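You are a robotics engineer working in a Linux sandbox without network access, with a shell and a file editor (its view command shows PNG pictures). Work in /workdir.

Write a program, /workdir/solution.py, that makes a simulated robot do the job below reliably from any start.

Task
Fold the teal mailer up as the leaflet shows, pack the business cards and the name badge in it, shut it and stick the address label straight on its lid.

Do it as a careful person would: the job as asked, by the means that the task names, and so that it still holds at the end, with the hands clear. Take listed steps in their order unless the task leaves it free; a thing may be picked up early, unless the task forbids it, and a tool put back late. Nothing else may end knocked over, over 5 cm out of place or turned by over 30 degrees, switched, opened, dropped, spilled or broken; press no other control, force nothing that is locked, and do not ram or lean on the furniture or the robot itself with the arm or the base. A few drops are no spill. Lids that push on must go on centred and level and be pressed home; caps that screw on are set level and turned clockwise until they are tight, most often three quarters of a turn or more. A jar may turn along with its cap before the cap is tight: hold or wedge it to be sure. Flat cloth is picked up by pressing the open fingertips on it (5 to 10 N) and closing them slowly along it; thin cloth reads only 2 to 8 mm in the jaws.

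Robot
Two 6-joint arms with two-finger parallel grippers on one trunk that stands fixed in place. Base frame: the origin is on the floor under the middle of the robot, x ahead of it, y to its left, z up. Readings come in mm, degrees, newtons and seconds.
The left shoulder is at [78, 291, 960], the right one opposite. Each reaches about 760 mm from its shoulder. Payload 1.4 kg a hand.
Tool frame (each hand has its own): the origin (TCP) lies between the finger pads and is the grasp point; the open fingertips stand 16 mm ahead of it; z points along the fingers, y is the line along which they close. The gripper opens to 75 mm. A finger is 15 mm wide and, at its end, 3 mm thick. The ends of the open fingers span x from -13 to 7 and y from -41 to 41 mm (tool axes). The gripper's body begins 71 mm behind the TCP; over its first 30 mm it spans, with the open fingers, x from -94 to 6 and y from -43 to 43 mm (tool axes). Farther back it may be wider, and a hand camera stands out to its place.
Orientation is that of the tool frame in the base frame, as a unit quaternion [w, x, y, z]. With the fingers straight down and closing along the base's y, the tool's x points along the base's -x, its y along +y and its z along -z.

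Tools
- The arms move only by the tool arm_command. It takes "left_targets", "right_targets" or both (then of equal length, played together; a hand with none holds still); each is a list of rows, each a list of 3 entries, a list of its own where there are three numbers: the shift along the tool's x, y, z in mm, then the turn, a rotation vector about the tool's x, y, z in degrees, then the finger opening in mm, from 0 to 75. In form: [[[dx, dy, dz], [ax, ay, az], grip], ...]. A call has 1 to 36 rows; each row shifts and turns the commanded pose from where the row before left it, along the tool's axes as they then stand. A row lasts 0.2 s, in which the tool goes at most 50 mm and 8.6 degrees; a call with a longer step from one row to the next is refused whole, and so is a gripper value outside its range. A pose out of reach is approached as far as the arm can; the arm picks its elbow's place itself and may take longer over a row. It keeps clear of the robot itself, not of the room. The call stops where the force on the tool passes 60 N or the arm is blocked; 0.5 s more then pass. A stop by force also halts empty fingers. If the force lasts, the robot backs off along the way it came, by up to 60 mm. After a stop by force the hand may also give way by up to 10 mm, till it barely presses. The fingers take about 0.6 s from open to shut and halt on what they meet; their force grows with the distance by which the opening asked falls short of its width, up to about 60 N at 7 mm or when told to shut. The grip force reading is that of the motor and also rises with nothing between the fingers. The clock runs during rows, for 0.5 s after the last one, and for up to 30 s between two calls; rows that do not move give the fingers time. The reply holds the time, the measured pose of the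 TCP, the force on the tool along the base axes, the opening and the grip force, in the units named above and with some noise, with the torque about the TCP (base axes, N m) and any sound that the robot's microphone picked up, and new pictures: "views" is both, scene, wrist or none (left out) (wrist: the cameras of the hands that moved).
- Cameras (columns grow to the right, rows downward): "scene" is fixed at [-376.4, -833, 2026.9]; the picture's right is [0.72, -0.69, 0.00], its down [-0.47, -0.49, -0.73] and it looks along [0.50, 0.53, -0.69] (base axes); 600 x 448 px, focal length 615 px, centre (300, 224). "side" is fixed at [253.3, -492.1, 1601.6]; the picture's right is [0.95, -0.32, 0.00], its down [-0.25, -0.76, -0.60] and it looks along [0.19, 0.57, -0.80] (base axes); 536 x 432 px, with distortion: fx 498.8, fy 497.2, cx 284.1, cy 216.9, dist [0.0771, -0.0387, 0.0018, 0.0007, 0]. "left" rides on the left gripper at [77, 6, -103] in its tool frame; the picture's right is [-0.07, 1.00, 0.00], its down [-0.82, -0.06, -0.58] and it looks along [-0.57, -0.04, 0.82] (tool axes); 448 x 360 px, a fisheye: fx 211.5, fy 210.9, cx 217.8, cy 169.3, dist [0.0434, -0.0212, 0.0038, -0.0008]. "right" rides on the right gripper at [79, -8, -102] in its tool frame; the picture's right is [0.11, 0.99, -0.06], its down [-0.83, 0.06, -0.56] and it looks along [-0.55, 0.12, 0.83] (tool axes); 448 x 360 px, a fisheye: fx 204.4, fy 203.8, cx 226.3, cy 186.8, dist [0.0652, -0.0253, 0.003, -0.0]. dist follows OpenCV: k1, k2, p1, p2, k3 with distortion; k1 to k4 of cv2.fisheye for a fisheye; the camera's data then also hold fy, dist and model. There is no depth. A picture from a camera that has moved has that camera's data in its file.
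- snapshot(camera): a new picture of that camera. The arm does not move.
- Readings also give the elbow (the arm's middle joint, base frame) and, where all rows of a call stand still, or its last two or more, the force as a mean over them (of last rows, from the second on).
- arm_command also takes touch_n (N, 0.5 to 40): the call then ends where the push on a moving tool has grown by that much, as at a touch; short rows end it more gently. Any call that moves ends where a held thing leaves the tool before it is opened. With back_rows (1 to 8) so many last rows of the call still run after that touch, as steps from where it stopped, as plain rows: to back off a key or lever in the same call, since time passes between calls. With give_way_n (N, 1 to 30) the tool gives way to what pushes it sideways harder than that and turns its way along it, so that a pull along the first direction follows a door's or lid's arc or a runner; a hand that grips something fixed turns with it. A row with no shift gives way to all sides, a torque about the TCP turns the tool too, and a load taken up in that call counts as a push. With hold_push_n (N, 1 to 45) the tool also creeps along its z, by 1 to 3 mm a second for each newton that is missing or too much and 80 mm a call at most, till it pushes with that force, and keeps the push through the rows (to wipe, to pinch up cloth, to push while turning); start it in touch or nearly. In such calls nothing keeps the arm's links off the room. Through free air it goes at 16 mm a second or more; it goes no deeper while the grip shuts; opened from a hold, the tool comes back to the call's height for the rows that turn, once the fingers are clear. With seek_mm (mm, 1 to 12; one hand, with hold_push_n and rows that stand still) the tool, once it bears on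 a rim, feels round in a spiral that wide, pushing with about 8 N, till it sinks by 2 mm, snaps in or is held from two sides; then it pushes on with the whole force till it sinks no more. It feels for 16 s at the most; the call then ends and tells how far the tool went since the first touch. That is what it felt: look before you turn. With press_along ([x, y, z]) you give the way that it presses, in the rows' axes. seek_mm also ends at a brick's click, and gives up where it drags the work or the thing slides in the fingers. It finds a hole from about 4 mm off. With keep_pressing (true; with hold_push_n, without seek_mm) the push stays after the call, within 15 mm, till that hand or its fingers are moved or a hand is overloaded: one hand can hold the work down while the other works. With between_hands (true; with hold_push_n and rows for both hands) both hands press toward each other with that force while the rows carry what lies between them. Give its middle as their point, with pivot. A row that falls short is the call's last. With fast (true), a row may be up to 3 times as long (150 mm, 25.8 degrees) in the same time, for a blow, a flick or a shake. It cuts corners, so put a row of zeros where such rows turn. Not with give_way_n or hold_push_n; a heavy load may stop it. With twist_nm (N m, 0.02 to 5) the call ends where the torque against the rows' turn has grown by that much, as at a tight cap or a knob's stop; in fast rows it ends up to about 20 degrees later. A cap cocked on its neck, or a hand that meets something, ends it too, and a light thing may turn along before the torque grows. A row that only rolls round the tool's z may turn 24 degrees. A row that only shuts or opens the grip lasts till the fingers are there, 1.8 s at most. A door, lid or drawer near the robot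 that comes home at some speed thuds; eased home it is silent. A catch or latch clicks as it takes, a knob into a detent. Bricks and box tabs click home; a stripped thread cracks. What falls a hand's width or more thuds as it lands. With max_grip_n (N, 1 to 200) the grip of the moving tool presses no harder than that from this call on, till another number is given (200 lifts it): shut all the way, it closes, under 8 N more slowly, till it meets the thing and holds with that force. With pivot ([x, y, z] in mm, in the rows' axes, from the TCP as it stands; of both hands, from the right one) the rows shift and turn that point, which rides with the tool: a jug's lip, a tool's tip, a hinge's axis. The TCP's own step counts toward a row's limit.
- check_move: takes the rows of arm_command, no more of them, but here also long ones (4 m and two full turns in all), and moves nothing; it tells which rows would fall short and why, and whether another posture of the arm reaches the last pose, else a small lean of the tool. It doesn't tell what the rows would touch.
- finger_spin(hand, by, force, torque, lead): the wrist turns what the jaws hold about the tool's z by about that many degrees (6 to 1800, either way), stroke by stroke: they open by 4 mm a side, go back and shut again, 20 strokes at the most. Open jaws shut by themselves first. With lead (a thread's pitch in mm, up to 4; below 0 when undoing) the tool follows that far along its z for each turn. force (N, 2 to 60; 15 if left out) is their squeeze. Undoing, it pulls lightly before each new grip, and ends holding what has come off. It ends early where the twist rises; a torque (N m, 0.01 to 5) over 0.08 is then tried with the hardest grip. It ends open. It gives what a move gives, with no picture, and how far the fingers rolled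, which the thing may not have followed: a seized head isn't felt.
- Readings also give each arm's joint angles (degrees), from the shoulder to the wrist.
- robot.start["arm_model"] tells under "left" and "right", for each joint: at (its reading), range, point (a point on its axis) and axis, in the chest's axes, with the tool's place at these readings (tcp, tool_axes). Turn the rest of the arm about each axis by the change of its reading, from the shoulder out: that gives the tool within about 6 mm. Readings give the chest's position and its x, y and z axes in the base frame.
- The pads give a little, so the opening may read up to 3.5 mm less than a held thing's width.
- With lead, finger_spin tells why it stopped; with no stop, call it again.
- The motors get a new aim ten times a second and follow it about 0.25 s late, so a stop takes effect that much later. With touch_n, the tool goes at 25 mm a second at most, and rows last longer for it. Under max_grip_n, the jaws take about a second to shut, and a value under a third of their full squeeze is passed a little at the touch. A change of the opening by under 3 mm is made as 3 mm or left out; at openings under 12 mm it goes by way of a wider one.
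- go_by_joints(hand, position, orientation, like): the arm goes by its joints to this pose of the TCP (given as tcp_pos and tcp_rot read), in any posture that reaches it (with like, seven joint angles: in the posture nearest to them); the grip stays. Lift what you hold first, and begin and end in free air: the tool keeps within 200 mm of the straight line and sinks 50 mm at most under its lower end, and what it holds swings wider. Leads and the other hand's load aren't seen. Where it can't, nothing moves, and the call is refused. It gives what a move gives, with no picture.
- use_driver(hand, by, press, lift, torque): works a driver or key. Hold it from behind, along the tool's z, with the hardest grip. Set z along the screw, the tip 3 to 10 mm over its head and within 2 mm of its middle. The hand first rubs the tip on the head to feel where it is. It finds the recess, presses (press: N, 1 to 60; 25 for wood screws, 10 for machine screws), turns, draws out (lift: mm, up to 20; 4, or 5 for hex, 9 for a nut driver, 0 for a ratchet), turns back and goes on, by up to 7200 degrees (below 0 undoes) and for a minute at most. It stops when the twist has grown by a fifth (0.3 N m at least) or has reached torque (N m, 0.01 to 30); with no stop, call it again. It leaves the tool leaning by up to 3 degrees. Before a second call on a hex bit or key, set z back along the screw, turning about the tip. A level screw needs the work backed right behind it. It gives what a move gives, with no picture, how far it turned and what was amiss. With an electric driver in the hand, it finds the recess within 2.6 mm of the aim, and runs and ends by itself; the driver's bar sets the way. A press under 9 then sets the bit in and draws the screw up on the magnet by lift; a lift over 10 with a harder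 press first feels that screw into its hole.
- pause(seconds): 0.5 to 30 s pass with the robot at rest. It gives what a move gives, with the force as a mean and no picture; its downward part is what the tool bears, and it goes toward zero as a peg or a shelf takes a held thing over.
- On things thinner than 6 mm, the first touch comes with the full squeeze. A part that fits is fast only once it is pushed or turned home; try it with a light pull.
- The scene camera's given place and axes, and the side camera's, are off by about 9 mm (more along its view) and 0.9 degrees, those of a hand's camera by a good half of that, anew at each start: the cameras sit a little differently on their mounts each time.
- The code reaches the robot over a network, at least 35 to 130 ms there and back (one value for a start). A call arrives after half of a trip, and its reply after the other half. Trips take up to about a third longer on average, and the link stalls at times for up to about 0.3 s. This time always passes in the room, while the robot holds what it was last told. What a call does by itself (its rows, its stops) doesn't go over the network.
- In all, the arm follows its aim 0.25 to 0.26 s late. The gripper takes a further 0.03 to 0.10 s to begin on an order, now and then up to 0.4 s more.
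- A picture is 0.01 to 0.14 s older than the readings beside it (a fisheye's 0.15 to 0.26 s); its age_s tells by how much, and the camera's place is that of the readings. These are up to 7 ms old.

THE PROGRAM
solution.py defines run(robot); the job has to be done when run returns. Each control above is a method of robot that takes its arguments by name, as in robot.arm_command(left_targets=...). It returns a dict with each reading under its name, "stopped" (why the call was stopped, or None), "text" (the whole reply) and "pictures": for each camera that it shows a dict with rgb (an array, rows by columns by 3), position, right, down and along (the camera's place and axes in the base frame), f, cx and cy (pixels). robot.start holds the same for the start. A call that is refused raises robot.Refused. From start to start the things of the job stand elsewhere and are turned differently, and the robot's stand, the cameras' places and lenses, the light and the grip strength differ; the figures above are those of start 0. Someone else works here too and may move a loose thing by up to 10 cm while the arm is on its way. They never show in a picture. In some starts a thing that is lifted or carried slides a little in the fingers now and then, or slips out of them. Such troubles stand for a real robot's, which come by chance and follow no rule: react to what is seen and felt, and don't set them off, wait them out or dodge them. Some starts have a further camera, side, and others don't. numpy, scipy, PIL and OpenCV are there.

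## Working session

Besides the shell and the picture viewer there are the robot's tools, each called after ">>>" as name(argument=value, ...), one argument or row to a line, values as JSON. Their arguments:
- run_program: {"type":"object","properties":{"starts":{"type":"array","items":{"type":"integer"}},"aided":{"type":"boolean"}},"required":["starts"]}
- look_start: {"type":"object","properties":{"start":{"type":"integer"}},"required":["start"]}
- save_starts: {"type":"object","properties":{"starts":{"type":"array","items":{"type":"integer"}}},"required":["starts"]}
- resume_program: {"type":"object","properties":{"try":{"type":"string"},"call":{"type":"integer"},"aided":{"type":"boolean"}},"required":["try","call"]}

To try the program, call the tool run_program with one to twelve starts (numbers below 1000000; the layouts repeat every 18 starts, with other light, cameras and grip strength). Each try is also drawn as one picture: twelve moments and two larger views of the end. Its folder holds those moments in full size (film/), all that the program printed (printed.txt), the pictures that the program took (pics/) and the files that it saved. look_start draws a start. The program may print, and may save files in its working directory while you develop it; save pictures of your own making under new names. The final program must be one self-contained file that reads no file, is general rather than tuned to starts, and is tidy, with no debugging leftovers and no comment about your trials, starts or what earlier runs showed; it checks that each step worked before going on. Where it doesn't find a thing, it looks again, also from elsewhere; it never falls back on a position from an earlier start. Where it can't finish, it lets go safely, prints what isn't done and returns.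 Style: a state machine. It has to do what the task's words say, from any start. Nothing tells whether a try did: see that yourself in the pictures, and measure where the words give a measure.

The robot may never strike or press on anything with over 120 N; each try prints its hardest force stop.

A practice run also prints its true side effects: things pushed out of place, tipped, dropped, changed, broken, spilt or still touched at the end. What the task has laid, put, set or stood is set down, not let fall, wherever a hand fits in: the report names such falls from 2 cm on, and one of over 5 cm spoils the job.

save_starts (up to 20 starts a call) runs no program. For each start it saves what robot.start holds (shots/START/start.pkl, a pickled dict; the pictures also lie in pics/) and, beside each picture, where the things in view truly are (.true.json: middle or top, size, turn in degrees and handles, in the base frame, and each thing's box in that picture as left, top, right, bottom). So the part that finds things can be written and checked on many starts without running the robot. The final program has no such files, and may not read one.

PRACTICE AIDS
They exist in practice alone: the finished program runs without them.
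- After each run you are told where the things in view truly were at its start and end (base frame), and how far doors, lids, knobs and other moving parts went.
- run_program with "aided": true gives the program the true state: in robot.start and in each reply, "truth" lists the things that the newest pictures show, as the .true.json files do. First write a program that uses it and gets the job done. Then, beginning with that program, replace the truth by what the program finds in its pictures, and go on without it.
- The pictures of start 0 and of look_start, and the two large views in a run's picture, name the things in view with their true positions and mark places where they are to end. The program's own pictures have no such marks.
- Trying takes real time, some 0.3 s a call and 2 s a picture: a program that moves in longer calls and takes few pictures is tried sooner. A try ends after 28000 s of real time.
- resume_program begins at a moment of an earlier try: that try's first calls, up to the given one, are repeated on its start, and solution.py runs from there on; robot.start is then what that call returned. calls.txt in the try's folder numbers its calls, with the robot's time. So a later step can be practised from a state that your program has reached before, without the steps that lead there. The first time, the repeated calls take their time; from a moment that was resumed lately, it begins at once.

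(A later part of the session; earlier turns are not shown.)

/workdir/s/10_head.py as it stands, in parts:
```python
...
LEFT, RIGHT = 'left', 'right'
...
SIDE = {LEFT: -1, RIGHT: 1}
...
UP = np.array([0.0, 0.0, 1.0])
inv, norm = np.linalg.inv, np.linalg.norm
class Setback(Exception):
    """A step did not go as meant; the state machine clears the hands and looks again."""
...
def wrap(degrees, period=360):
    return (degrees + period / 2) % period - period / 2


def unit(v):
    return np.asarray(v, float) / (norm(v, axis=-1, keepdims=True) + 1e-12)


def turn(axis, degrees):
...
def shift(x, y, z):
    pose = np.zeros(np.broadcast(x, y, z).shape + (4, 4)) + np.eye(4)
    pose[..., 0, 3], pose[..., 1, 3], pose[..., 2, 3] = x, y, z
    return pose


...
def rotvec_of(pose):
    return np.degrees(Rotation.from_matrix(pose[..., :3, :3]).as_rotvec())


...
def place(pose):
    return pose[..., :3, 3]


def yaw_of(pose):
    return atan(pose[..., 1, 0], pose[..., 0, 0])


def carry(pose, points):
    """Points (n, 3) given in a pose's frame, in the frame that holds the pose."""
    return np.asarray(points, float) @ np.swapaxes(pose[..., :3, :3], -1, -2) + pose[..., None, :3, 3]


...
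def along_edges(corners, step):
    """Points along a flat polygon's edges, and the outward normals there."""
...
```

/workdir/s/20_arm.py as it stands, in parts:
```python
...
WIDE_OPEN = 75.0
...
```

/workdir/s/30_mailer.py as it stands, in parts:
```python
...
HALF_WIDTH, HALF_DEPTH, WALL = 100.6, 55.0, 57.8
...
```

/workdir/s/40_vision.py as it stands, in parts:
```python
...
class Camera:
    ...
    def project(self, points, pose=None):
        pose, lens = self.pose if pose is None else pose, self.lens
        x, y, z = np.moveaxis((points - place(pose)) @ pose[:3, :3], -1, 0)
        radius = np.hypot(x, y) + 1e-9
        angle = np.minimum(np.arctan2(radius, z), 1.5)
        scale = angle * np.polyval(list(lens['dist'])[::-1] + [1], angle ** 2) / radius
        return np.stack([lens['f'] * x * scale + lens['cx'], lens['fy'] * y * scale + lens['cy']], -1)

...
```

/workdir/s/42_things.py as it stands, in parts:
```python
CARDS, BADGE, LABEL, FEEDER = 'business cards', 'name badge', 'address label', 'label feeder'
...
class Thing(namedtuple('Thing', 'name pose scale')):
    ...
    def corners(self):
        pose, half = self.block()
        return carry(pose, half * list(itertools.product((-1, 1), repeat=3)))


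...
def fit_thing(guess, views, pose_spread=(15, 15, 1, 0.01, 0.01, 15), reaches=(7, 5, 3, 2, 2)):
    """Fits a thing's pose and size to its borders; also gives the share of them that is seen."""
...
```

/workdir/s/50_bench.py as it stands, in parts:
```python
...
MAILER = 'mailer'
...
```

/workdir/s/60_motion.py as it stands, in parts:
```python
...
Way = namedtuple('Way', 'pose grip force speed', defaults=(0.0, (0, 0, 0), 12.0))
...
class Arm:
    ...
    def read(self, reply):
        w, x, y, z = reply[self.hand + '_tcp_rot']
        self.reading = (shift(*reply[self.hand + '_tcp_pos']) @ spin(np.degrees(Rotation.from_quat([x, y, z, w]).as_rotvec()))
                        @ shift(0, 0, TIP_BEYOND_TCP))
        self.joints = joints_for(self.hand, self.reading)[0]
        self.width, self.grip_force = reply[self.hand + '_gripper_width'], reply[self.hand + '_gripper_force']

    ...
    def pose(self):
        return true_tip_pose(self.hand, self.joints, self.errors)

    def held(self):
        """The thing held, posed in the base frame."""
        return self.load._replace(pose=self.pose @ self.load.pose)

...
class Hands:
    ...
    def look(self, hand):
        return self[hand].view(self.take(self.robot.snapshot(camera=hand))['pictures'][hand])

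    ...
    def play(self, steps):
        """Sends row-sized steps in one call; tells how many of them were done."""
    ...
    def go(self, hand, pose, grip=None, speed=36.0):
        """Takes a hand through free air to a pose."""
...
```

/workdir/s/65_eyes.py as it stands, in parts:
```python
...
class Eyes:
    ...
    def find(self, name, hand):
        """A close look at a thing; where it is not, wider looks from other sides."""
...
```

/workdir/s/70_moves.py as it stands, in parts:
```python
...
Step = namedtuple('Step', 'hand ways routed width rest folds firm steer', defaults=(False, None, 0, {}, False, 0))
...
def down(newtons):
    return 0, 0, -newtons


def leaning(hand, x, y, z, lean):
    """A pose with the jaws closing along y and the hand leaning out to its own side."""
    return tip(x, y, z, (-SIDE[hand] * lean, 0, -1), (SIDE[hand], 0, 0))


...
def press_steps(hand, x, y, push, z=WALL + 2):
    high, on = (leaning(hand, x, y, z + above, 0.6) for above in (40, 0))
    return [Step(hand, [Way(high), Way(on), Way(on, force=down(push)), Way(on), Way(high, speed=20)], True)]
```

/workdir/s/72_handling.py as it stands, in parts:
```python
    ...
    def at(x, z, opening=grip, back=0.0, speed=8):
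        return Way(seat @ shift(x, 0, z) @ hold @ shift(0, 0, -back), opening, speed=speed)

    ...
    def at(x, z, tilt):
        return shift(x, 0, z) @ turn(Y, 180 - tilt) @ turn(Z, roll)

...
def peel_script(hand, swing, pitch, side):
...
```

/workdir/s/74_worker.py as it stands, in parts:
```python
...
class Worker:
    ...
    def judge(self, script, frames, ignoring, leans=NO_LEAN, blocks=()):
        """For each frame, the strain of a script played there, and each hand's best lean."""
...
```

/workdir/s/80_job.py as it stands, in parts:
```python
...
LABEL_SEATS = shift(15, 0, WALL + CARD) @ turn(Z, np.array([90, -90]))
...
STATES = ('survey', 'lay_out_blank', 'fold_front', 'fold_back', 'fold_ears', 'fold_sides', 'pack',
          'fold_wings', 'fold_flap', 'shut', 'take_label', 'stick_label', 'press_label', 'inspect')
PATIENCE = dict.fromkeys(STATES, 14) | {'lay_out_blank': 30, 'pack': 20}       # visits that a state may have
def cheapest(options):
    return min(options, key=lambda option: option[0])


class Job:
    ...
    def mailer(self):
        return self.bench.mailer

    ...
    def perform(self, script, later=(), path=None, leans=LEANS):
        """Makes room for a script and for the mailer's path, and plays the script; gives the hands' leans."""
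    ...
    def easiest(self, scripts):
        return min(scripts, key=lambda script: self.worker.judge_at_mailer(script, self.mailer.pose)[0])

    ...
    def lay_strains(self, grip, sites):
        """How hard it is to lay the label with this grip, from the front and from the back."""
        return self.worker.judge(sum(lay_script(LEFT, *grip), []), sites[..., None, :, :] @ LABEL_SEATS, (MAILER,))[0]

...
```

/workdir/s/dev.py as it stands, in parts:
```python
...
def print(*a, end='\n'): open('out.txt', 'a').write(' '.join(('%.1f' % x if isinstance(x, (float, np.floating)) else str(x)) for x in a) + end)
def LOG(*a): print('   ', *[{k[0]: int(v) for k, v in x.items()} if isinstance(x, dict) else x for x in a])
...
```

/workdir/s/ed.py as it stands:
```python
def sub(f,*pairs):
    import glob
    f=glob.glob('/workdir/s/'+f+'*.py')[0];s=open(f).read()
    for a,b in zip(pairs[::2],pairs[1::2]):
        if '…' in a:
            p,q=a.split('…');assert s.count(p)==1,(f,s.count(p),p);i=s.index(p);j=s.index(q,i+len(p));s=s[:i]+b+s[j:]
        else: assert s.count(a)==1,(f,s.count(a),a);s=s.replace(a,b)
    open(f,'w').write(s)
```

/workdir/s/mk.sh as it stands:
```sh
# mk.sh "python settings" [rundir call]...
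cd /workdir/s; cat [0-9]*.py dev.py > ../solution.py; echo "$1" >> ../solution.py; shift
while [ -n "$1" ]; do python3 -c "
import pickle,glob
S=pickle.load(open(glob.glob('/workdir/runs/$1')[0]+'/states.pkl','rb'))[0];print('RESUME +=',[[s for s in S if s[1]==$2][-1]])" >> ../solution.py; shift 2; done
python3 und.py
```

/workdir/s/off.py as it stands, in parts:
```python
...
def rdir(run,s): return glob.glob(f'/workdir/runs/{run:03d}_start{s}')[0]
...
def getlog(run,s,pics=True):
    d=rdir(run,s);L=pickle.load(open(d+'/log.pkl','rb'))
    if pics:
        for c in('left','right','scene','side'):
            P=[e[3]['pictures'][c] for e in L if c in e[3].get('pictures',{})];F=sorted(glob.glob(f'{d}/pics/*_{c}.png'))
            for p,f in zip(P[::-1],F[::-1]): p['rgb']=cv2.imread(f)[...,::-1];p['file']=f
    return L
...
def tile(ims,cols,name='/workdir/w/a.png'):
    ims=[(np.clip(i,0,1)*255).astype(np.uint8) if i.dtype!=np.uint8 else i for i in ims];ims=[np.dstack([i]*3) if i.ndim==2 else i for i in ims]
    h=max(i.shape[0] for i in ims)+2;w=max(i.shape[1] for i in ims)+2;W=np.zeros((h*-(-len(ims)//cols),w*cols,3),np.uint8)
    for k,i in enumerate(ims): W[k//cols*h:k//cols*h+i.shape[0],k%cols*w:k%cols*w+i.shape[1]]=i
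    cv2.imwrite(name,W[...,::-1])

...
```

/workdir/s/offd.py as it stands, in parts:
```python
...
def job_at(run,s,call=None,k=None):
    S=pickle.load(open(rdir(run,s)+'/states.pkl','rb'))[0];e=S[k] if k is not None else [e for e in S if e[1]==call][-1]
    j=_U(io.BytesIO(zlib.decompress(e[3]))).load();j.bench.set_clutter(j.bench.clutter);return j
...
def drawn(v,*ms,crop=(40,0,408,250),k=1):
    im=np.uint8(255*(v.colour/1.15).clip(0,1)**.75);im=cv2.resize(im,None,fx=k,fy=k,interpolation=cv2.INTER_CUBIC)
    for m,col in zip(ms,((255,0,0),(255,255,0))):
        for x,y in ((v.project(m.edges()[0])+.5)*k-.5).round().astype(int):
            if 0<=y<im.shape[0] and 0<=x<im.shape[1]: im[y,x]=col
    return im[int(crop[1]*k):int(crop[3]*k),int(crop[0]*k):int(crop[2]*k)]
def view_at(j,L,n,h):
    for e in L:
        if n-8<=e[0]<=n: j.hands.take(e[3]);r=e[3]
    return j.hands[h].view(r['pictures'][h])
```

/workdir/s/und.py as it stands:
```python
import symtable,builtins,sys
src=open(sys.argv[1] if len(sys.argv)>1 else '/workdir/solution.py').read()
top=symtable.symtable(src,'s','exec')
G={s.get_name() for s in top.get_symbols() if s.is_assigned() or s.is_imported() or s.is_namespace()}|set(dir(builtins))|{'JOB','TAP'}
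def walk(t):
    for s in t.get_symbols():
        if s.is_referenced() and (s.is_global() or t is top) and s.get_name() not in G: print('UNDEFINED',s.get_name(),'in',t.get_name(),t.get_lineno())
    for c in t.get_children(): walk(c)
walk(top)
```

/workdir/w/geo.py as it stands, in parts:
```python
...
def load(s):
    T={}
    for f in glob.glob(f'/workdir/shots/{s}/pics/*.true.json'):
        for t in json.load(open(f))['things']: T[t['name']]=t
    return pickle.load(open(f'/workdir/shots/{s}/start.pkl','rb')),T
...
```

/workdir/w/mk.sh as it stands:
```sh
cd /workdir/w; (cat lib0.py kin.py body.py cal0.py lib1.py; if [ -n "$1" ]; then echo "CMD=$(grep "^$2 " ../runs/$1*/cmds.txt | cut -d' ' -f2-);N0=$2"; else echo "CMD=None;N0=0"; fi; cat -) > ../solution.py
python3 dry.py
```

```bash
cd /workdir/s; cat 65_eyes.py; sed -n 1,105p 42_things.py; grep -h "held [0-9]\|askew\|  label " ../runs/09[89]*/out.txt ../runs/10[0-9]*/out.txt | tr -s ' ' | tr '\n' '|'
```

```text
# ------------------------------------------------------------------------------------- looking

SIGHT_LINE = 19                                 # the middle of the unhidden field, above a camera's axis
SURE = 0.28                                     # least score of a thing that is really seen


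class Eyes:
    """Keeps the bench model true, with the cameras on the hands."""
    LOOKOUTS = ((330, 480), (430, 300), (400, 100), (300, 30), (300, 200))

    def __init__(self, hands):
        self.hands, self.bench, self.random = hands, hands.bench, hands.random
        self.fixed = {'floor'}                  # creases that can no longer move

    def look_round(self, hand):
        views = []
        for x, y in self.LOOKOUTS:
            self.hands.go(hand, lookout(hand, x, -y * SIDE[hand], 1000), WIDE_OPEN)
            views.append(self.hands.look(hand))
        return views

    def calibration_poses(self, hand, blank, count):
        """Varied poses over the blank from which a hand's camera sees most of it."""
        arm, random, tries = self.hands[hand], self.random, 5000
        tips = random.uniform([300, -170, 70], [560, 170, 230], (tries, 3))
        tips += [0, place(blank)[Y] / 2 - 60 * SIDE[hand], place(blank)[Z]]
        poses = (shift(*tips.T) @ turn(X, SIDE[hand] * random.uniform(-15, 65, tries))
                 @ turn(Y, 180 - random.uniform(-15, 55, tries)) @ turn(Z, random.uniform(-180, 180, tries)))
        joints, margin = joints_for(hand, poses)
        seen = arm.camera.share_seen(poses @ arm.mount, carry(blank, EDGE_POINTS[::12]))
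        good = np.flatnonzero((margin > 8) & (seen > 0.5))
        good = good[self.hands.clearance(hand, joints[good], WIDE_OPEN) > 25]
        if len(good) < count:
            raise Setback('the blank lies out of sight')
        scaled, chosen = joints[good] / [15, 15, 25, 35, 25, 50], [0]
        while len(chosen) < count:
            chosen.append(norm(scaled[:, None] - scaled[chosen], axis=-1).min(1).argmax())
        left, tour, at = list(good[chosen]), [], arm.joints
        while left:
            tour.append(left.pop(np.abs(joints[left] - at).max(1).argmin()))
            at = joints[tour[-1]]
        return poses[tour]

    def circle_blank(self, hand):
        """One hand's pictures of the bench and the flat blank, and the blank's rough pose."""
        views = self.look_round(hand)
        (share, blank), view = max(((find_blank(view, self.bench.height), view) for view in views), key=lambda f: f[0][0])
        if share < 0.4:
            raise Setback('no flat mailer is to be seen')
        blank = view.pose @ inv(sight_blank(view, blank).camera)
        self.bench.corner[Z, 3] = place(blank)[Z]
        over_blank = norm(GRID[..., :2] - place(blank)[:2], axis=-1) < 120
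        self.bench.set_clutter(np.where(over_blank, 20, self.bench.clutter))
        for pose in self.calibration_poses(hand, blank, 30):
            self.hands.go(hand, pose)
            views.append(self.hands.look(hand))
        self.hands.park(hand)
        return views, blank

    def survey(self):
        """Calibrates both arms on the flat blank, finds the things and maps the bench."""
        hands, bench = self.hands, self.bench
        for hand in sorted(HANDS, key=lambda hand: SIDE[hand] * place(hands[hand].pose)[Y]):
            hands.park(hand)
        (left, blank), (right, _) = (self.circle_blank(hand) for hand in HANDS)
        guesses = {view: find_blank(view, bench.height)[1] for view in left + right}
        for _ in range(2):
            surveys = [ArmSurvey(views, [sight_blank(view, guesses[view]) for view in views]) for views in (left, right)]
            (hands[LEFT].errors, hands[RIGHT].errors), blank = calibrate(surveys, blank)
            for view in guesses:
                hands[view.hand].correct(view)
                guesses[view] = blank
        for survey in surveys:
            arm = hands[survey.hand]
            arm.aim = Way(arm.pose, WIDE_OPEN)
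            if ((survey.misses(arm.errors, blank) ** 2).sum(1) > 40).mean() > 0.25:
                raise Setback('the pictures of the blank do not agree')
        bench.mailer = Mailer(blank)
        bench.corner[Z, 3] = place(blank)[Z] - CARD / 2
        wide = len(self.LOOKOUTS)
        for name in (CARDS, BADGE, LABEL):
            top = bench.height + LOOKS[FEEDER if name == LABEL else name].size[Z]
            if not (self.spot(name, left[:wide] + right[:wide], top) or self.spot(name, left[wide:] + right[wide:], top)):
                raise Setback(f'no {name} to be seen')
        bench.corner, heights = map_bench(left + right, bench.mailer, bench.things.values())
        bench.set_clutter(heights)

    def aim(self, hand, points, direction, distance):
        """Aims a hand's camera at some points from about this direction and distance."""
        arm, random, count = self.hands[hand], self.random, 1500
        toward = unit(unit(direction) + random.normal(0, 0.3, (count, 3)) * random.uniform(0, 1.6, (count, 1)))
        ranges = distance * random.uniform(0.92, 1.35, count)
        cameras = (shift(*((points.min(0) + points.max(0)) / 2 + toward * ranges[:, None]).T)
                   @ turn(Z, atan(toward[:, Y], toward[:, X])) @ turn(Y, 180 + np.degrees(np.arccos(toward[:, Z])))
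                   @ turn(Z, random.uniform(0, 360, count)) @ turn(X, -SIGHT_LINE))
        poses = cameras @ inv(arm.mount)
        joints, margin = joints_for(hand, poses)
        costs = (60 * norm(toward - unit(direction), axis=1) + 40 * np.abs(ranges / distance - 1) + 0.12 * np.abs(joints[:, 5])
                 + 0.05 * np.abs(joints - arm.joints).max(1) - 150 * arm.camera.share_seen(cameras, points))
        costs[(margin < 8) | (self.hands.clearance(hand, joints, WIDE_OPEN) < 32)] = np.inf
        if np.isinf(costs.min()):
            raise Setback('there is no place to look from')
        self.hands.go(hand, poses[costs.argmin()], WIDE_OPEN)

    def note(self, thing):
        if thing.name == LABEL and place(thing.pose)[Z] > self.bench.height + LOOKS[FEEDER].size[Z] - 7:
            if thing.pose[:3, 0] @ self.bench.corner[:3, 0] < 0:
                thing = thing._replace(pose=thing.pose @ turn(Z, 180))
            self.bench.things[FEEDER] = Thing(FEEDER, thing.pose @ shift(FEEDER_BEHIND_LABEL, 0, 0), 1.0)
        self.bench.things[thing.name] = thing
        return thing

    def spot(self, name, views, top):
        """Searches pictures for a thing whose top lies at this height, and notes it."""
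        score, thing = max((spot_thing(name, view, top) for view in views), key=lambda find: find[0])
        return self.note(thing) if score > SURE else None

    def find(self, name, hand):
        """A close look at a thing; where it is not, wider looks from other sides."""
        top = place(self.bench.things[name].pose)[Z]
        for distance, stray in ((210, 0), (320, 0), (320, 0.5), (360, 0.5), (360, 0.8)):
            for _ in range(2):
                last = place(self.bench.things[name].pose)
                direction = UP + 0.3 * unit(SHOULDER[hand] - last) + self.random.normal(0, stray, 3) * [1, 1, 0]
                self.aim(hand, last[None], direction, distance)
                thing = self.spot(name, [self.hands.look(hand)], top)
                if thing is None:
                    break
                if distance == 210 and norm(place(thing.pose) - last) < 40:
                    return thing
                distance, stray = 210, 0
        raise Setback(f'no {name} to be seen')

    def still_there(self, name, hand):
        """Whether, seen from where the hand is, a thing lies where it lay before."""
        before = self.bench.things[name]
        share, thing = fit_thing(before, [self.hands.look(hand)])
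        return share > 0.45 and norm(place(thing.pose) - place(before.pose)) < 7

    def slip_of_label(self, holder):
        """How the held label has shifted and turned in the jaws, as the other hand sees it against the lid."""
        label, hand = self.hands[holder].held(), OTHER[holder]
        for stray in (0, 0.2, 0.3):
            self.aim(hand, label.corners(), self.random.normal((0, -0.3 * SIDE[hand], 1), (stray, stray, 0)), 200)
            view = self.hands.look(hand)
            share, seen = max((fit_thing(label._replace(pose=label.pose @ shift(-27, 0, 0) @ turn(Z, yaw) @ shift(27, 0, 0)), [view], (6, 6, 3, 5, 5, 8))
                               for yaw in (0, -8, 8, -16, 16)), key=lambda fit: fit[0])
            LOG('held', share, place(inv(label.pose) @ seen.pose), rotvec_of(inv(label.pose) @ seen.pose))
            if share > 0.4:
                slip = inv(label.pose) @ seen.pose
                return shift(*place(slip)[:2], 0) @ turn(Z, yaw_of(slip))
        return np.eye(4)

    def watch(self, unsure=()):
        """The free hands bring the mailer's model up to date, from other places where need be; gives their views."""
        seen = self.bench.mailer
        free = sorted((hand for hand in HANDS if self.hands[hand].load is None), key=lambda hand: apart(self.hands[hand].pose, seen.pose))
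        for stray in (0, 0.2, 0.4, 0.6):
            aimed_at, points = seen, seen.edges()[0][::10]
            for hand in free:
                self.aim(hand, points, self.random.normal((-0.35, -0.7 * SIDE[hand], 1), (stray, stray, 0)),
                         150 + 0.28 * norm(np.ptp(points, axis=0)) + 100 * stray)
            views = [self.hands.look(hand) for hand in free]
            error, seen = self.track(views, unsure)
            if error < 0.12:
                self.bench.mailer = seen
                if apart(seen.pose, aimed_at.pose)[0] < 40:
                    return views
        raise Setback('the mailer is not to be made out')

    def track(self, views, unsure):
        held = [self.hands[hand].held() for hand in HANDS if self.hands[hand].load]
        packed = [item._replace(pose=self.bench.mailer.pose @ item.pose) for item in self.bench.packed.values()]
        for view, thing in itertools.product(views, [*self.bench.things.values(), *held, *packed]):
            view.overlook(thing)
        return find_mailer(self.bench.mailer, views, set(unsure) - self.fixed, set(PANEL) - self.fixed, self.random)


CARDS, BADGE, LABEL, FEEDER = 'business cards', 'name badge', 'address label', 'label feeder'
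ITEMS, STUCK_LABEL = (CARDS, BADGE), 'label on the lid'
FEEDER_BEHIND_LABEL = 44.0
TINTS = {
    'blue': lambda view: (np.log(view.colour[..., 2] / view.colour[..., :2].max(-1)) - 0.08) / 0.3,
    'orange': lambda view: (np.log(view.red / view.colour[..., 1:].max(-1)) - 0.08) / 0.3,
    'pale': lambda view: np.minimum((view.red - 0.3) / 0.25, 3 - np.ptp(np.log(view.colour), axis=-1) / 0.12),
    'light': lambda view: (view.red - 0.35) / 0.3}

# How a thing's top looks. A patch is (tint, 1 if it has the tint or 0 if not, x from, x to, y from,
# y to) and is mirrored in y. A border is (tint, 1 if the tint is inside or -1, x from, x to, y).
Looks = namedtuple('Looks', 'size patches borders')
LOOKS = {
    CARDS: Looks(np.array([90.0, 56, 18]),
                 [('blue', 1, 37, 43, -22, 22), ('pale', 1, -35, 22, -18, 18), ('blue', 0, 36, 44, 37, 47),
                  ('blue', 0, 52, 60, -25, 25), ('orange', 0, -45, 55, 20, 36)],
                 [('blue', 1, 35.3, 45, 28), ('light', 1, -45, 35.3, 28)]),
    BADGE: Looks(np.array([72.0, 36, 16]),
                 [('orange', 1, -28, 28, 15, 17), ('orange', 0, -20, 20, -5, 5), ('orange', 1, 32, 35, -12, 12),
                  ('orange', 0, -30, 30, 40, 50), ('orange', 0, 58, 66, -15, 15)],
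                 [('orange', -1, -29.6, 29.6, 10.9), ('orange', 1, -36, 36, 18)]),
    LABEL: Looks(np.array([78.0, 56, 0]),
                 [('light', 1, -12, 34, -23, 23), ('light', 0, 0, 90, 35, 50), ('light', 0, 47, 92, -25, 25),
                  ('pale', 1, -36, 36, 21, 24)],
                 [('light', 1, -39, 39, 28)]),
    STUCK_LABEL: Looks(np.array([78.0, 56, 0]),
                       [('light', 1, -15, 15, -23, 23), ('light', 0, -35, 35, 33, 45), ('light', 0, 43, 47, -22, 22),
                        ('light', 0, -47, -43, -22, 22), ('pale', 1, -36, 36, 21, 24)],
                       [('light', 1, -39, 39, 28)]),
    FEEDER: Looks(np.array([118.0, 120, 75.5]), [], [])}


class Thing(namedtuple('Thing', 'name pose scale')):
    """A thing seen. Its frame lies in the middle of its top, with x along its length."""

    @property
    def size(self):
        return LOOKS[self.name].size * [self.scale, self.scale, 1]

    def block(self):
        return self.pose @ shift(0, 0, -self.size[Z] / 2), self.size / 2

    def corners(self):
        pose, half = self.block()
        return carry(pose, half * list(itertools.product((-1, 1), repeat=3)))


def patch_points(x0, x1, y0, y1):
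    return np.array(list(itertools.product(np.linspace(x0, x1, 4), np.linspace(y0, y1, 4), [0])))


def likeness(name, view, poses):
    """From 0 to 1, how well the picture shows a thing's top at each of these poses."""
    tints = {tint: TINTS[tint](view).clip(0, 1) for tint, *_ in LOOKS[name].patches}
    shares = [1 - np.abs(sample(tints[tint], view.project(carry(poses, patch_points(*area) * [1, mirror, 1])), 0.5) - wanted).mean(-1)
              for tint, wanted, *area in LOOKS[name].patches for mirror in ((1, -1) if area[2] > 0 else (1,))]
    return np.mean(shares, 0) * np.min(shares, 0)


def fit_thing(guess, views, pose_spread=(15, 15, 1, 0.01, 0.01, 15), reaches=(7, 5, 3, 2, 2)):
    """Fits a thing's pose and size to its borders; also gives the share of them that is seen."""
    name, state, thing = guess.name, np.zeros(7), guess
    spread = np.r_[pose_spread, 0.05 if name in ITEMS else 1e-3]
    tints = [{tint: TINTS[tint](view) for tint, *_ in LOOKS[name].borders} for view in views]
    for reach in reaches:
        rows, misses, tried = [], [], 0
        for (view, images), (tint, inside, x0, x1, y) in itertools.product(zip(views, tints), LOOKS[name].borders):
            flat, outward = along_edges([(x0, -y), (x1, -y), (x1, y), (x0, y)], 4)
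            points, outward = carry(thing.pose, flat * thing.scale), outward @ thing.pose[:3, :3].T
            if name == BADGE and inside > 0:
                points[((place(view.pose) - points) * outward).sum(1) > 0, Z] -= thing.size[Z]
            pixels, normals, gains = view.across(points, np.cross(thing.pose[:3, 2], outward), outward)
            steps = np.linspace(-1, 1, 21) * max(reach * np.median(norm(gains, axis=1)), 2)
            before, after = (sample(images[tint], pixels[:, None] + (steps[:, None] + d) * normals[:, None], np.nan) for d in (-0.7, 0.7))
            fall = np.nan_to_num(inside * (before - after))
            found, miss = peaks(fall, fall, steps, 0.1)
            levers = points - place(thing.pose)
            rows.append(np.c_[gains, np.radians(np.cross(levers, gains)), (gains * (flat @ thing.pose[:3, :3].T)).sum(1)][found])
            misses.append(miss[found])
            tried += len(points)
        rows, misses = np.vstack(rows), np.concatenate(misses)
        step, _ = robust_step(rows, misses, state, spread, max(reach / 3, 0.8), 2.5)
        state += step
        thing = Thing(name, nudge(guess.pose, state), guess.scale + state[6])
    return (np.abs(misses - rows @ step) < 1.5).sum() / tried, thing


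def spot_thing(name, view, height):
    """How surely (0 to 1), and where on a level at this height, a picture shows a thing's top."""
    tint, _, *area = LOOKS[name].patches[0]
    level = level_points(np.arange(200, 840, 4.0), np.arange(-720, 640, 4.0), height)
    tinted = sample(TINTS[tint](view).clip(0, 1), view.project(level))
    lone = (tinted - cv2.blur(tinted, (27, 27))) * (unit(place(view.pose) - level)[..., Z] > 0.45)
    lone = cv2.blur(lone, (max(1, int(min(area[1] - area[0], area[3] - area[2]) / 5)),) * 2).ravel()
    anchors = level.reshape(-1, 3)[np.argsort(-lone)[:np.clip((lone > 0.35).sum(), 1, 900)]]
    poses = (shift(*anchors.T)[:, None] @ turn(Z, np.arange(0, 360, 12)) @ shift(*-patch_points(*area).mean(0))).reshape(-1, 4, 4)
    scores, finds = likeness(name, view, poses), []
    for _ in range(4):
        best = scores.argmax()
        share, thing = fit_thing(Thing(name, poses[best], 1.0), [view])
        finds.append((scores[best] * share ** 4, thing))
        scores[norm(place(poses) - place(poses[best]), axis=1) < 60] = 0
    return max(finds, key=lambda find: find[0])


 label -75 -1 [ 0. 1419.2] 22.9| askew -7.8 [ 17.8 -19.3 59.6]| label 60 -1 [727.8 23.3] 16.7| label -60 -1 [ 0. 1331.3] 10.5| label -30 -1 [ 110.8 1268.4] 0.0| held 0.9 [ 2.3 -2. 3. ] [ 1.5 -1.5 -3.2]| askew 2.3 [12.3 -0. 60.3]| label 30 1 [ 83.8 387.5] 0.0| held 0.9 [-1.8 1.1 1.3] [ 3.1 -1.6 2.7]| askew 0.2 [10.8 -3.1 60.6]| label -60 -1 [ 5.5 1111.2] 10.5| held 0.5 [-5.9 -6.2 -1.3] [ -0.8 -2.8 -16.4]| askew 3.1 [17.7 -0.3 60.2]| label -75 -1 [ 0. 1145.5] 22.9| held 1.0 [-2.6 -4.5 1. ] [-1.3 1.2 -8.2]| askew 1.9 [12. -1.2 60.4]| label -45 -1 [ 98.4 1183.2] 0.0| held 0.9 [-0.6 -2.9 1.4] [-0. -0.2 -4. ]| askew 2.7 [ 9. -2.2 60.1]| label -75 -1 [ 0. 1072.2] 22.9| held 1.0 [-6.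 -5.2 0.9] [-1.3 0.9 -7.5]| askew 1.1 [12.4 -0.7 60.2]| label 45 1 [333.5 115.9] 0.0| label -75 -1 [ 0. 780.9] 22.9| held 1.0 [-1.8 -7.7 2.3] [-0.5 1.6 -8.3]| askew 1.2 [13.4 -3.9 60.1]|
```

```bash
cd /workdir/s; cat > /tmp/g.py <<'E'
exec(open('offd.py').read())
ims=[];CASES=[]
for run,s in ((120,15),(121,17),(109,3),(105,2),(105,5),(105,7),(105,10),(99,1),(99,14)):
    L=getlog(run,s);S=pickle.load(open(rdir(run,s)+'/states.pkl','rb'));T={n for t in S[1] for n in t[0]}
    a=[e[1] for e in S[0] if e[2]=='stick_label'][0];b=[e[1] for e in S[0] if e[2]=='press_label'][0]
    j=job_at(run,s,a)
    for e in L:
        if a<e[0]<b and e[1]=='snapshot' and e[0] not in T:
            v=view_at(j,L,e[0],RIGHT);lab=j.hands[LEFT].held()
            t=[t for t in e[3].get('truth',[]) if t['name']==LABEL]
            CASES.append((run,s,e[0],v,lab,t and t[0]['yaw']+yaw_of(j.eyes.G)))
            im=np.uint8(255*(v.colour/1.15).clip(0,1)**.75).copy();c=v.project(place(lab.pose))
            for x,y in v.project(carry(lab.pose,along_edges([(-39,-28),(39,-28),(39,28),(-39,28)],4)[0])).round().astype(int): im[y,x]=(255,0,0)
            im=cv2.resize(cv2.getRectSubPix(im,(170,150),tuple(c)),None,fx=1.6,fy=1.6,interpolation=cv2.INTER_CUBIC)
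            cv2.putText(im,'%d %d %.0f'%(s,e[0],wrap(CASES[-1][-1]-yaw_of(lab.pose),45)),(2,12),0,.45,(255,0,255));ims.append(im)
tile(ims,4)
pickle.dump([(r,s,n,dict(vars(v)),tuple(lab),y) for r,s,n,v,lab,y in CASES],open('/workdir/w/held.pkl','wb'))
E
python3 /tmp/g.py
```

```text
Traceback (most recent call last):
  File "/tmp/g.py", line 9, in <module>
    v=view_at(j,L,e[0],RIGHT);lab=j.hands[LEFT].held()
  File "<string>", line 29, in view_at
KeyError: 'right'
```

View /workdir/w/a.png

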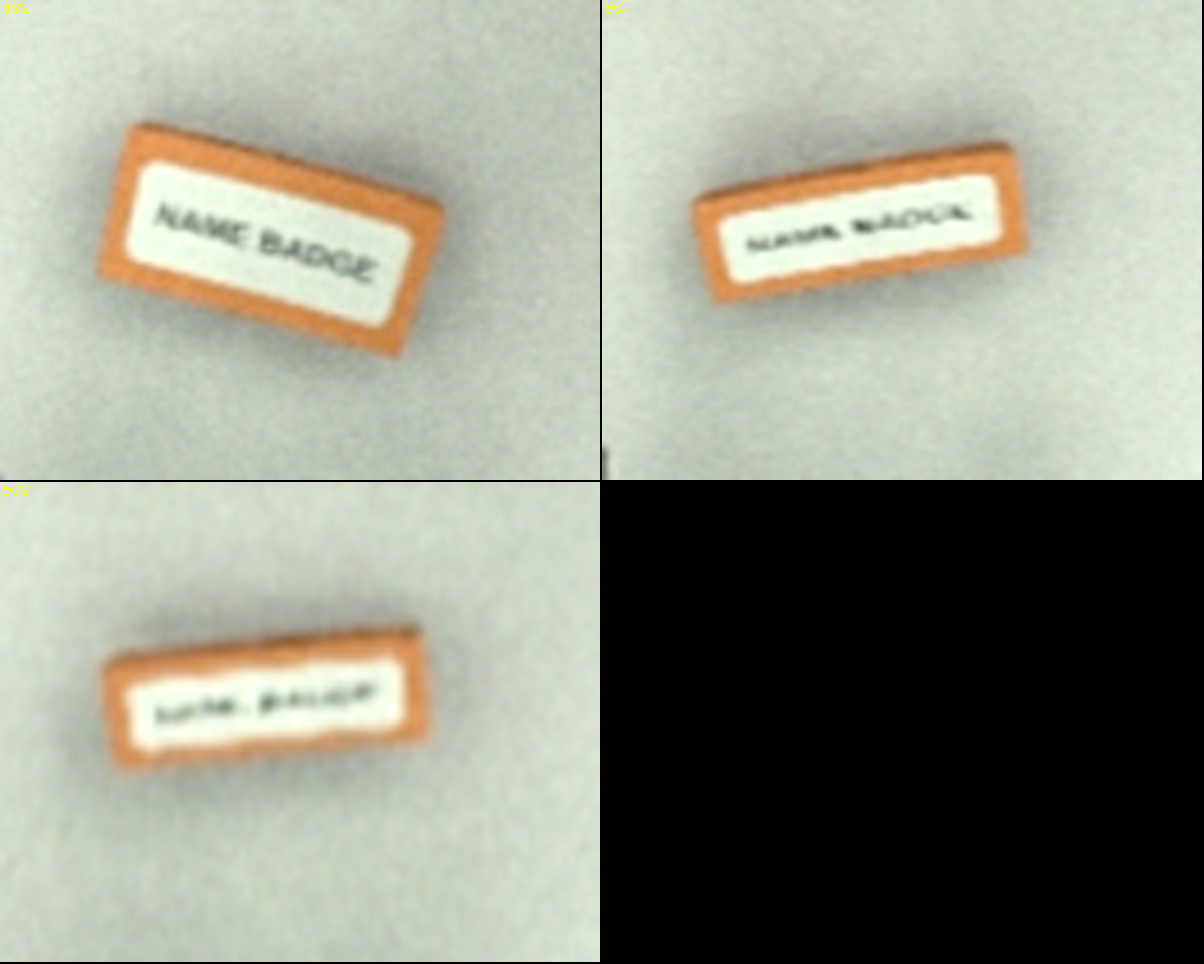

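```bash
cd /workdir/s; sed -i "s/and e\[0\] not in T:/and e[0] not in T and 'right' in e[3]['pictures']:/; s/,(99,1),(99,14))/,(99,1))/" /tmp/g.py; python3 /tmp/g.py && echo ok
```

```text
ok
```

View /workdir/w/a.png

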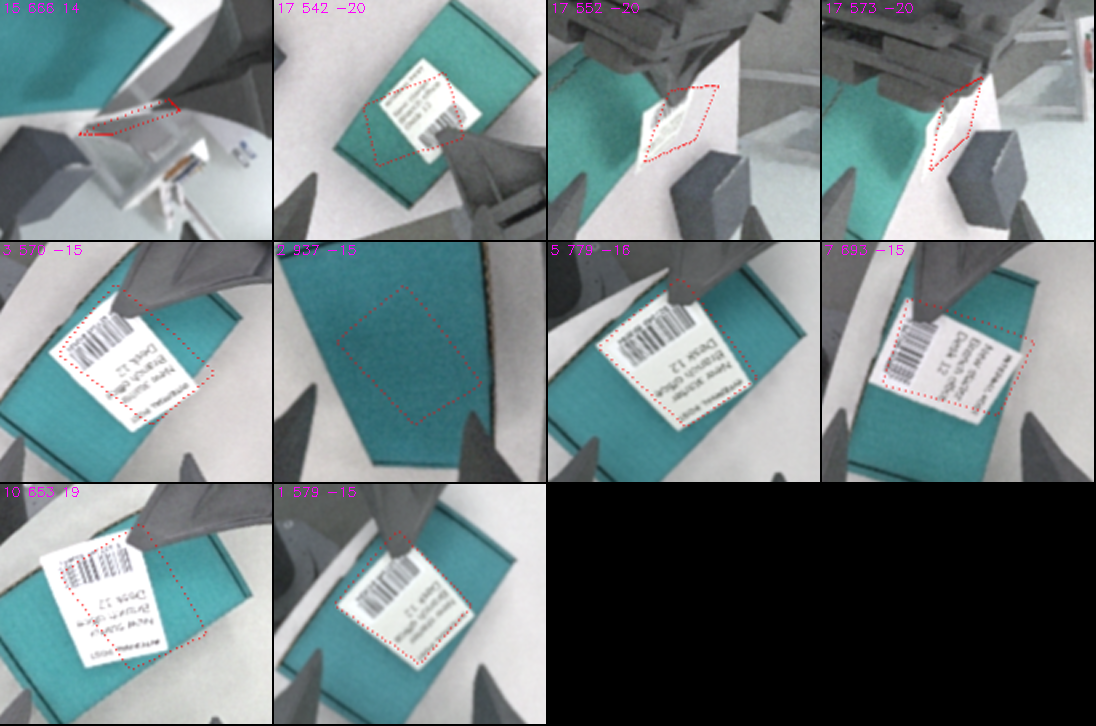

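```bash
cd /workdir/s; cat > /tmp/g.py <<'E'
exec(open('offd.py').read())
L=getlog(121,17);j=job_at(121,17,535);ims=[]
for e in L:
    if 536<=e[0]<=543: print(e[0],e[1],e[3]['time_s'],e[3]['right_joint angles'],e[3]['left_tcp_pos'],e[3]['left_tcp_rot'])
for n in (540,542):
  try:
    v=view_at(j,L,n,RIGHT);lab=j.hands[LEFT].held();im=drawn(v,j.mailer,crop=(0,0,448,360)).copy()
    print(place(v.pose),place(lab.pose),lab.pose[:3,0],lab.pose[:3,1])
    for x,y in v.project(carry(lab.pose,along_edges([(-39,-28),(39,-28),(39,28),(-39,28)],4)[0])).round().astype(int): im[y,x]=(255,0,255)
    ims.append(im)
  except KeyError: pass
tile(ims,2)
E
python3 /tmp/g.py
```

```text
536 arm_command 1266.2 [-18.0, 2.9, 0.0, 89.0, 82.4, 90.3, -0.3] [476.0, -153.7, 901.3] [0.401, 0.598, 0.613, 0.326]
537 arm_command 1267.0 [-18.0, 2.9, 0.0, 89.0, 82.4, 90.3, -0.3] [475.8, -152.9, 899.5] [0.399, 0.6, 0.612, 0.326]
538 arm_command 1267.7 [-18.0, 2.9, 0.0, 89.0, 82.4, 90.3, -0.3] [475.2, -151.8, 897.2] [0.396, 0.601, 0.612, 0.327]
539 arm_command 1271.0 [-8.9, 57.9, 0.0, 52.3, 77.0, 47.6, 20.4] [475.2, -151.8, 897.1] [0.396, 0.601, 0.612, 0.327]Traceback (most recent call last):
  File "/tmp/g.py", line 4, in <module>
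    if 536<=e[0]<=543: print(e[0],e[1],e[3]['time_s'],e[3]['right_joint angles'],e[3]['left_tcp_pos'],e[3]['left_tcp_rot'])
                                       ~~~~^^^^^^^^^^
KeyError: 'time_s'
```

View /workdir/w/a.png

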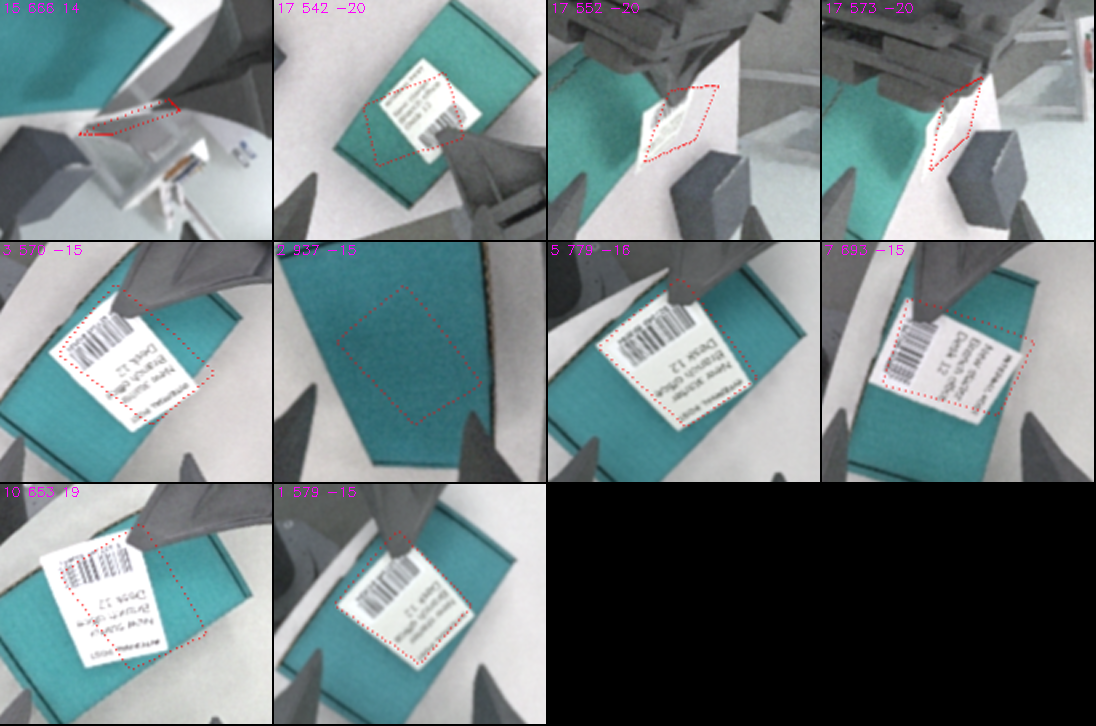

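```bash
cd /workdir/s; sed -i "s/if 536<=e\[0\]<=543:/if 539<=e[0]<=543 and e[1]!='snapshot':/" /tmp/g.py; python3 /tmp/g.py
```

```text
539 arm_command 1271.0 [-8.9, 57.9, 0.0, 52.3, 77.0, 47.6, 20.4] [475.2, -151.8, 897.1] [0.396, 0.601, 0.612, 0.327]
541 arm_command 1279.4 [28.5, 31.7, 0.0, 58.9, 75.9, 94.5, -100.5] [475.2, -151.8, 897.1] [0.396, 0.601, 0.612, 0.327]
543 arm_command 1289.3 [-17.2, 52.7, 0.0, 53.9, 73.9, 41.4, 58.3] [475.2, -151.8, 897.1] [0.396, 0.601, 0.612, 0.327]
[ 425.6 -287.   999.8] [ 511.7 -122.3  870.2] [ 0.3  1.  -0.1] [ 0.9 -0.3 -0.4]
[ 515.8 -191.  1128. ] [ 511.7 -122.3  870.2] [ 0.3  1.  -0.1] [ 0.9 -0.3 -0.4]
```

```bash
cd /workdir/s; cat > /tmp/e.py <<'E'
from ed import sub
sub('80','''        pushes = np.array([0, 30, 45, 60, 75, 90, 105])…        if push:''','''        pushes = np.array([0, 25, 40, 55, 70, 85, 100])
        sites = self.mailer.pose @ shift(0, pushes, 0)
        pinning = self.worker.judge(sum(pin_steps(RIGHT, LABEL_SEATS[0]), []), sites, (MAILER,))[0]
        site_costs, options = pinning + (pushes > 0) * (14 + 0.1 * pushes + self.site_costs(sites)), []
        for swing, side in itertools.product(range(-75, 76, 15), (1, -1)):
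            costs = self.lay_strains((swing, side), sites).min(1) + site_costs + 0.25 * abs(swing)
            for pitch in range(30, 56, 5):
                peel = peel_script(LEFT, swing, pitch, side)
                strain = self.worker.judge(peel, label.pose, (LABEL,))[0] + 0.4 * (pitch - 30)
                options.append((costs.min() + strain, pushes[costs.argmin()], peel, swing, side))
        cost, push, peel, swing, side = cheapest(options)
        LOG('label', cost, push, swing, side, self.lay_strains((swing, side), self.mailer.pose), self.worker.judge(peel, label.pose, (LABEL,))[0])
''',"self.label_grip, self.label_home = grip, self","self.label_grip, self.label_home = (swing, side), self",
'''        high, on = (leaning(RIGHT…        return 'press_label'

    def press_label''','''        pin, unpin = pin_steps(RIGHT, seat)
        self.worker.play(pin, self.mailer.pose)
        self.worker.play(leave, frame)
        self.worker.play(unpin, self.mailer.pose)
''',
'''            self.worker.play(press_steps(RIGHT, *place(seat @ shift(x, y, 0))[:2], 5), self.mailer.pose)
''','''            self.perform(press_steps(RIGHT, *place(seat @ shift(x, y, 0))[:2], 5))
''')
sub('70',"y - HALF_DEPTH - 8, z,","y - HALF_DEPTH - 19, z,","[at(-22, 55), at(-12, 14), at(distance, 14), at(distance - 12, 14), at(distance - 35, 70, 18)]","[at(-22, 80), at(-12, 40), at(distance, 40), at(distance - 12, 40), at(distance - 30, 85, 18)]","away by the foot of its front wall","away by its front wall")
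sub('65','''        for stray in (0, 0.2, 0.3):…    def watch''','''        finds = [(0.45, label)]
        for distance in (200, 240, 220, 270, 250):
            pose = self.viewpoint(hand, label.corners(), UP + 0.3 * (label.pose[:3, 2] - [0, SIDE[hand], 0]), distance)
            if pose is None or unit(place(pose @ self.hands[hand].mount - label.pose)) @ label.pose[:3, 2] < 0.55:
                continue
            self.hands.go(hand, pose, WIDE_OPEN)
            view = self.hands.look(hand)
            finds += [fit_thing(label._replace(pose=label.pose @ shift(-27, 0, 0) @ turn(Z, yaw) @ shift(27, 0, 0)), [view], (6, 6, 3, 5, 5, 8))
                      for yaw in (0, -8, 8, -16, 16, -24, 24)]
            if max(share for share, _ in finds) > 0.7:
                break
        share, seen = max(finds, key=lambda find: find[0])
        slip = inv(label.pose) @ seen.pose
        LOG('held', len(finds) // 7, '%.2f' % share, place(slip), rotvec_of(slip))
        return shift(*place(slip)[:2], 0) @ turn(Z, yaw_of(slip))

''','''    def aim(self, hand, points, direction, distance):
        """Aims a hand's camera at some points from about this direction and distance."""''','''    def viewpoint(self, hand, points, direction, distance):
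        """A pose from which a hand's camera sees some points from about this direction and distance, or None."""''',
'''        if np.isinf(costs.min()):…    def note''','''        return None if np.isinf(costs.min()) else poses[costs.argmin()]

    def aim(self, hand, points, direction, distance):
        pose = self.viewpoint(hand, points, direction, distance)
        if pose is None:
            raise Setback('there is no place to look from')
        self.hands.go(hand, pose, WIDE_OPEN)

''')
E
PYTHONPATH=. python3 /tmp/e.py; python3 - <<'E'
p='/workdir/s/72_handling.py';s=open(p).read().rstrip('\n')
s+='''


def pin_steps(hand, seat):
    """Steps that hold the label's far half down on the lid, and that leave it."""
    high, on = (leaning(hand, *place(seat @ shift(16, 0, z)), 0.9) for z in (35, 1))
    return [Step(hand, [Way(high), Way(on), Way(on, force=down(6))], True)], [Step(hand, [Way(on), Way(high)])]


'''
open(p,'w').write(s)
E
sed -n '/def stick_label/,/def inspect/p' 80_job.py; sh mk.sh "VERBOSE=0" 109_start15 639 121_start17 517 105_start6 453 105_start8 479
```

```text
    def stick_label(self):
        if self.hands[LEFT].load is None:
            return 'press_label'
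        seat = LABEL_SEATS[self.lay_strains(self.label_grip, self.mailer.pose).argmin()]
        hover, lay, leave = lay_script(LEFT, *self.label_grip)
        self.worker.play(hover, self.mailer.pose @ seat)
        self.eyes.watch()
        frame = self.mailer.pose @ seat @ inv(self.eyes.slip_of_label(LEFT))
        self.worker.play(hover + lay, frame)
        self.eyes.note(Thing(STUCK_LABEL, self.mailer.pose @ seat, 1.0))
        self.hands[LEFT].load = None
        pin, unpin = pin_steps(RIGHT, seat)
        self.worker.play(pin, self.mailer.pose)
        self.worker.play(leave, frame)
        self.worker.play(unpin, self.mailer.pose)
        return 'press_label'

    def press_label(self):
        self.hands.park(LEFT)
        seat = inv(self.mailer.pose) @ self.eyes.find(STUCK_LABEL, RIGHT).pose
        for x, y in ((-5, 0), (-28, -16), (-28, 16), (28, 16), (28, -16)):
            self.perform(press_steps(RIGHT, *place(seat @ shift(x, y, 0))[:2], 5))
        return 'inspect'

    def inspect(self):
```

```bash
cd /workdir/s; cat > /tmp/e.py <<'E'
from ed import sub
sub('80','''        for x, y in ((-5, 0), (-28…        return 'inspect'

''','''        spots = carry(seat, [(-5, 0, 0), (-28, -16, 0), (-28, 16, 0), (28, 16, 0), (28, -16, 0)])
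        self.perform(self.easiest([[press_step(hand, x, y, 5) for x, y, _ in spots] for hand in (RIGHT, LEFT)]))
''')
sub('70',"def press_steps(","def press_step(","return [Step(hand, [Way(high), Way(on), Way(on, force=down(push)), Way(on), Way(high, speed=20)], True)]","return Step(hand, [Way(high), Way(on), Way(on, force=down(push)), Way(on), Way(high, speed=20)], True)")
E
PYTHONPATH=. python3 /tmp/e.py; grep -n press_steps *.py; sh mk.sh "VERBOSE=0" 109_start15 639 121_start17 517 105_start6 453 105_start8 479
```

```text
(no output)
```

>>> resume_program(
  try="109_start15",
  call=639,
  aided=true,
)

```text
start 15: the program ran to its end; ended at 1686 s after 58 calls; force stops 0; side effects: none; picture: runs/122_start15/film.png
truly, at the start (base frame, mm): teal mailer middle [376.0, -91.0, 743.0], turned -120.0 degrees; business cards middle [537.0, -317.0, 752.0], turned 100.0 degrees; teal mailer inside top [379.0, -93.0, 744.0], turned -120.0 degrees; name badge middle [382.0, -400.0, 750.0], turned 74.0 degrees; address label middle [638.0, 219.0, 818.0], turned -99.0 degrees; name slat middle [276.0, -596.0, 758.0], turned -100.0 degrees; name slat middle [312.0, -602.0, 758.0], turned -100.0 degrees; name slat middle [347.0, -609.0, 758.0], turned -100.0 degrees; slat holder middle [365.0, -612.0, 749.0], turned -100.0 degrees; name slat middle [383.0, -615.0, 758.0], turned -100.0 degrees; name slat middle [418.0, -622.0, 758.0], turned -100.0 degrees; teal mailer front wall middle [304.0, -49.0, 743.0], turned to -0.0 degrees (shut 90.0, open 0.0); teal mailer left front ear middle [367.0, 56.0, 743.0], turned to -0.0 degrees (shut 90.0, open 0.0); name slat middle [453.0, -628.0, 758.0], turned -100.0 degrees; teal mailer left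 outer wall middle [441.0, 21.0, 743.0], turned to -0.0 degrees (shut 90.0, open 0.0); teal mailer left wall top middle [457.0, 48.0, 743.0], turned to -0.0 degrees (shut 90.0, open 0.0)
truly, at the end (base frame, mm): teal mailer middle [451.0, 65.0, 743.0], turned -84.0 degrees; teal mailer inside top [455.0, 66.0, 744.0], turned -84.0 degrees; address label middle [447.0, 54.0, 800.0], turned -81.0 degrees; teal mailer left wall top middle [441.0, 163.0, 801.0], turned to 96.0 degrees (shut 90.0, open 0.0); teal mailer lid middle [451.0, 65.0, 799.0], turned to 91.2 degrees (shut 90.0, open 0.0); teal mailer right wall top middle [461.0, -33.0, 801.0], turned to 95.5 degrees (shut 90.0, open 0.0); teal mailer left lid wing middle [442.0, 152.0, 778.0], turned to 102.9 degrees (shut 90.0, open 0.0); teal mailer left inner wall middle [441.0, 161.0, 772.0], turned to 83.9 degrees (shut 90.0, open 0.0); teal mailer left outer wall middle [441.0, 166.0, 772.0], turned to 89.6 degrees (shut 90.0, open 0.0); teal mailer right lid wing middle [459.0, -22.0, 778.0], turned to 102.9 degrees (shut 90.0, open 0.0); teal mailer right inner wall middle [460.0, -30.0, 772.0], turned to 83.8 degrees (shut 90.0, open 0.0); teal mailer right outer wall middle [461.0, -35.0, 772.0], turned to 89.6 degrees (shut 90.0, open 0.0); teal mailer back wall middle [505.0, 71.0, 772.0], turned to 91.0 degrees (shut 90.0, open 0.0); teal mailer right front ear middle [430.0, -36.0, 771.0], turned to 89.5 degrees (shut 90.0, open 0.0); teal mailer tuck flap middle [398.0, 60.0, 771.0], turned to 88.4 degrees (shut 90.0, open 0.0); teal mailer front wall middle [396.0, 60.0, 772.0], turned to 89.4 degrees (shut 90.0, open 0.0)
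truly, parts that move: teal mailer front wall turns from 90 (shut) to 0 (open) degrees: -0 at the start, -0 to 89.8 on the way, 89.4 at the end; teal mailer left front ear turns from 90 (shut) to 0 (open) degrees: -0 at the start, -0 to -0 on the way, -0 at the end; teal mailer left outer wall turns from 90 (shut) to 0 (open) degrees: -0 at the start, -0 to 89.6 on the way, 89.6 at the end; teal mailer left wall top turns from 90 (shut) to 0 (open) degrees: -0 at the start, -0 to 96.1 on the way, 96 at the end; teal mailer right wall top turns from 90 (shut) to 0 (open) degrees: 95.5 at the start, 95.5 to 95.5 on the way, 95.5 at the end; teal mailer lid turns from 90 (shut) to 0 (open) degrees: 91.5 at the start, 91 to 91.5 on the way, 91.2 at the end; teal mailer right lid wing turns from 90 (shut) to 0 (open) degrees: 103 at the start, 102.9 to 103 on the way, 102.9 at the end; teal mailer right inner wall turns from 90 (shut) to 0 (open) degrees: 83.8 at the start, 83.8 to 83.8 on the way, 83.8 at the end
```

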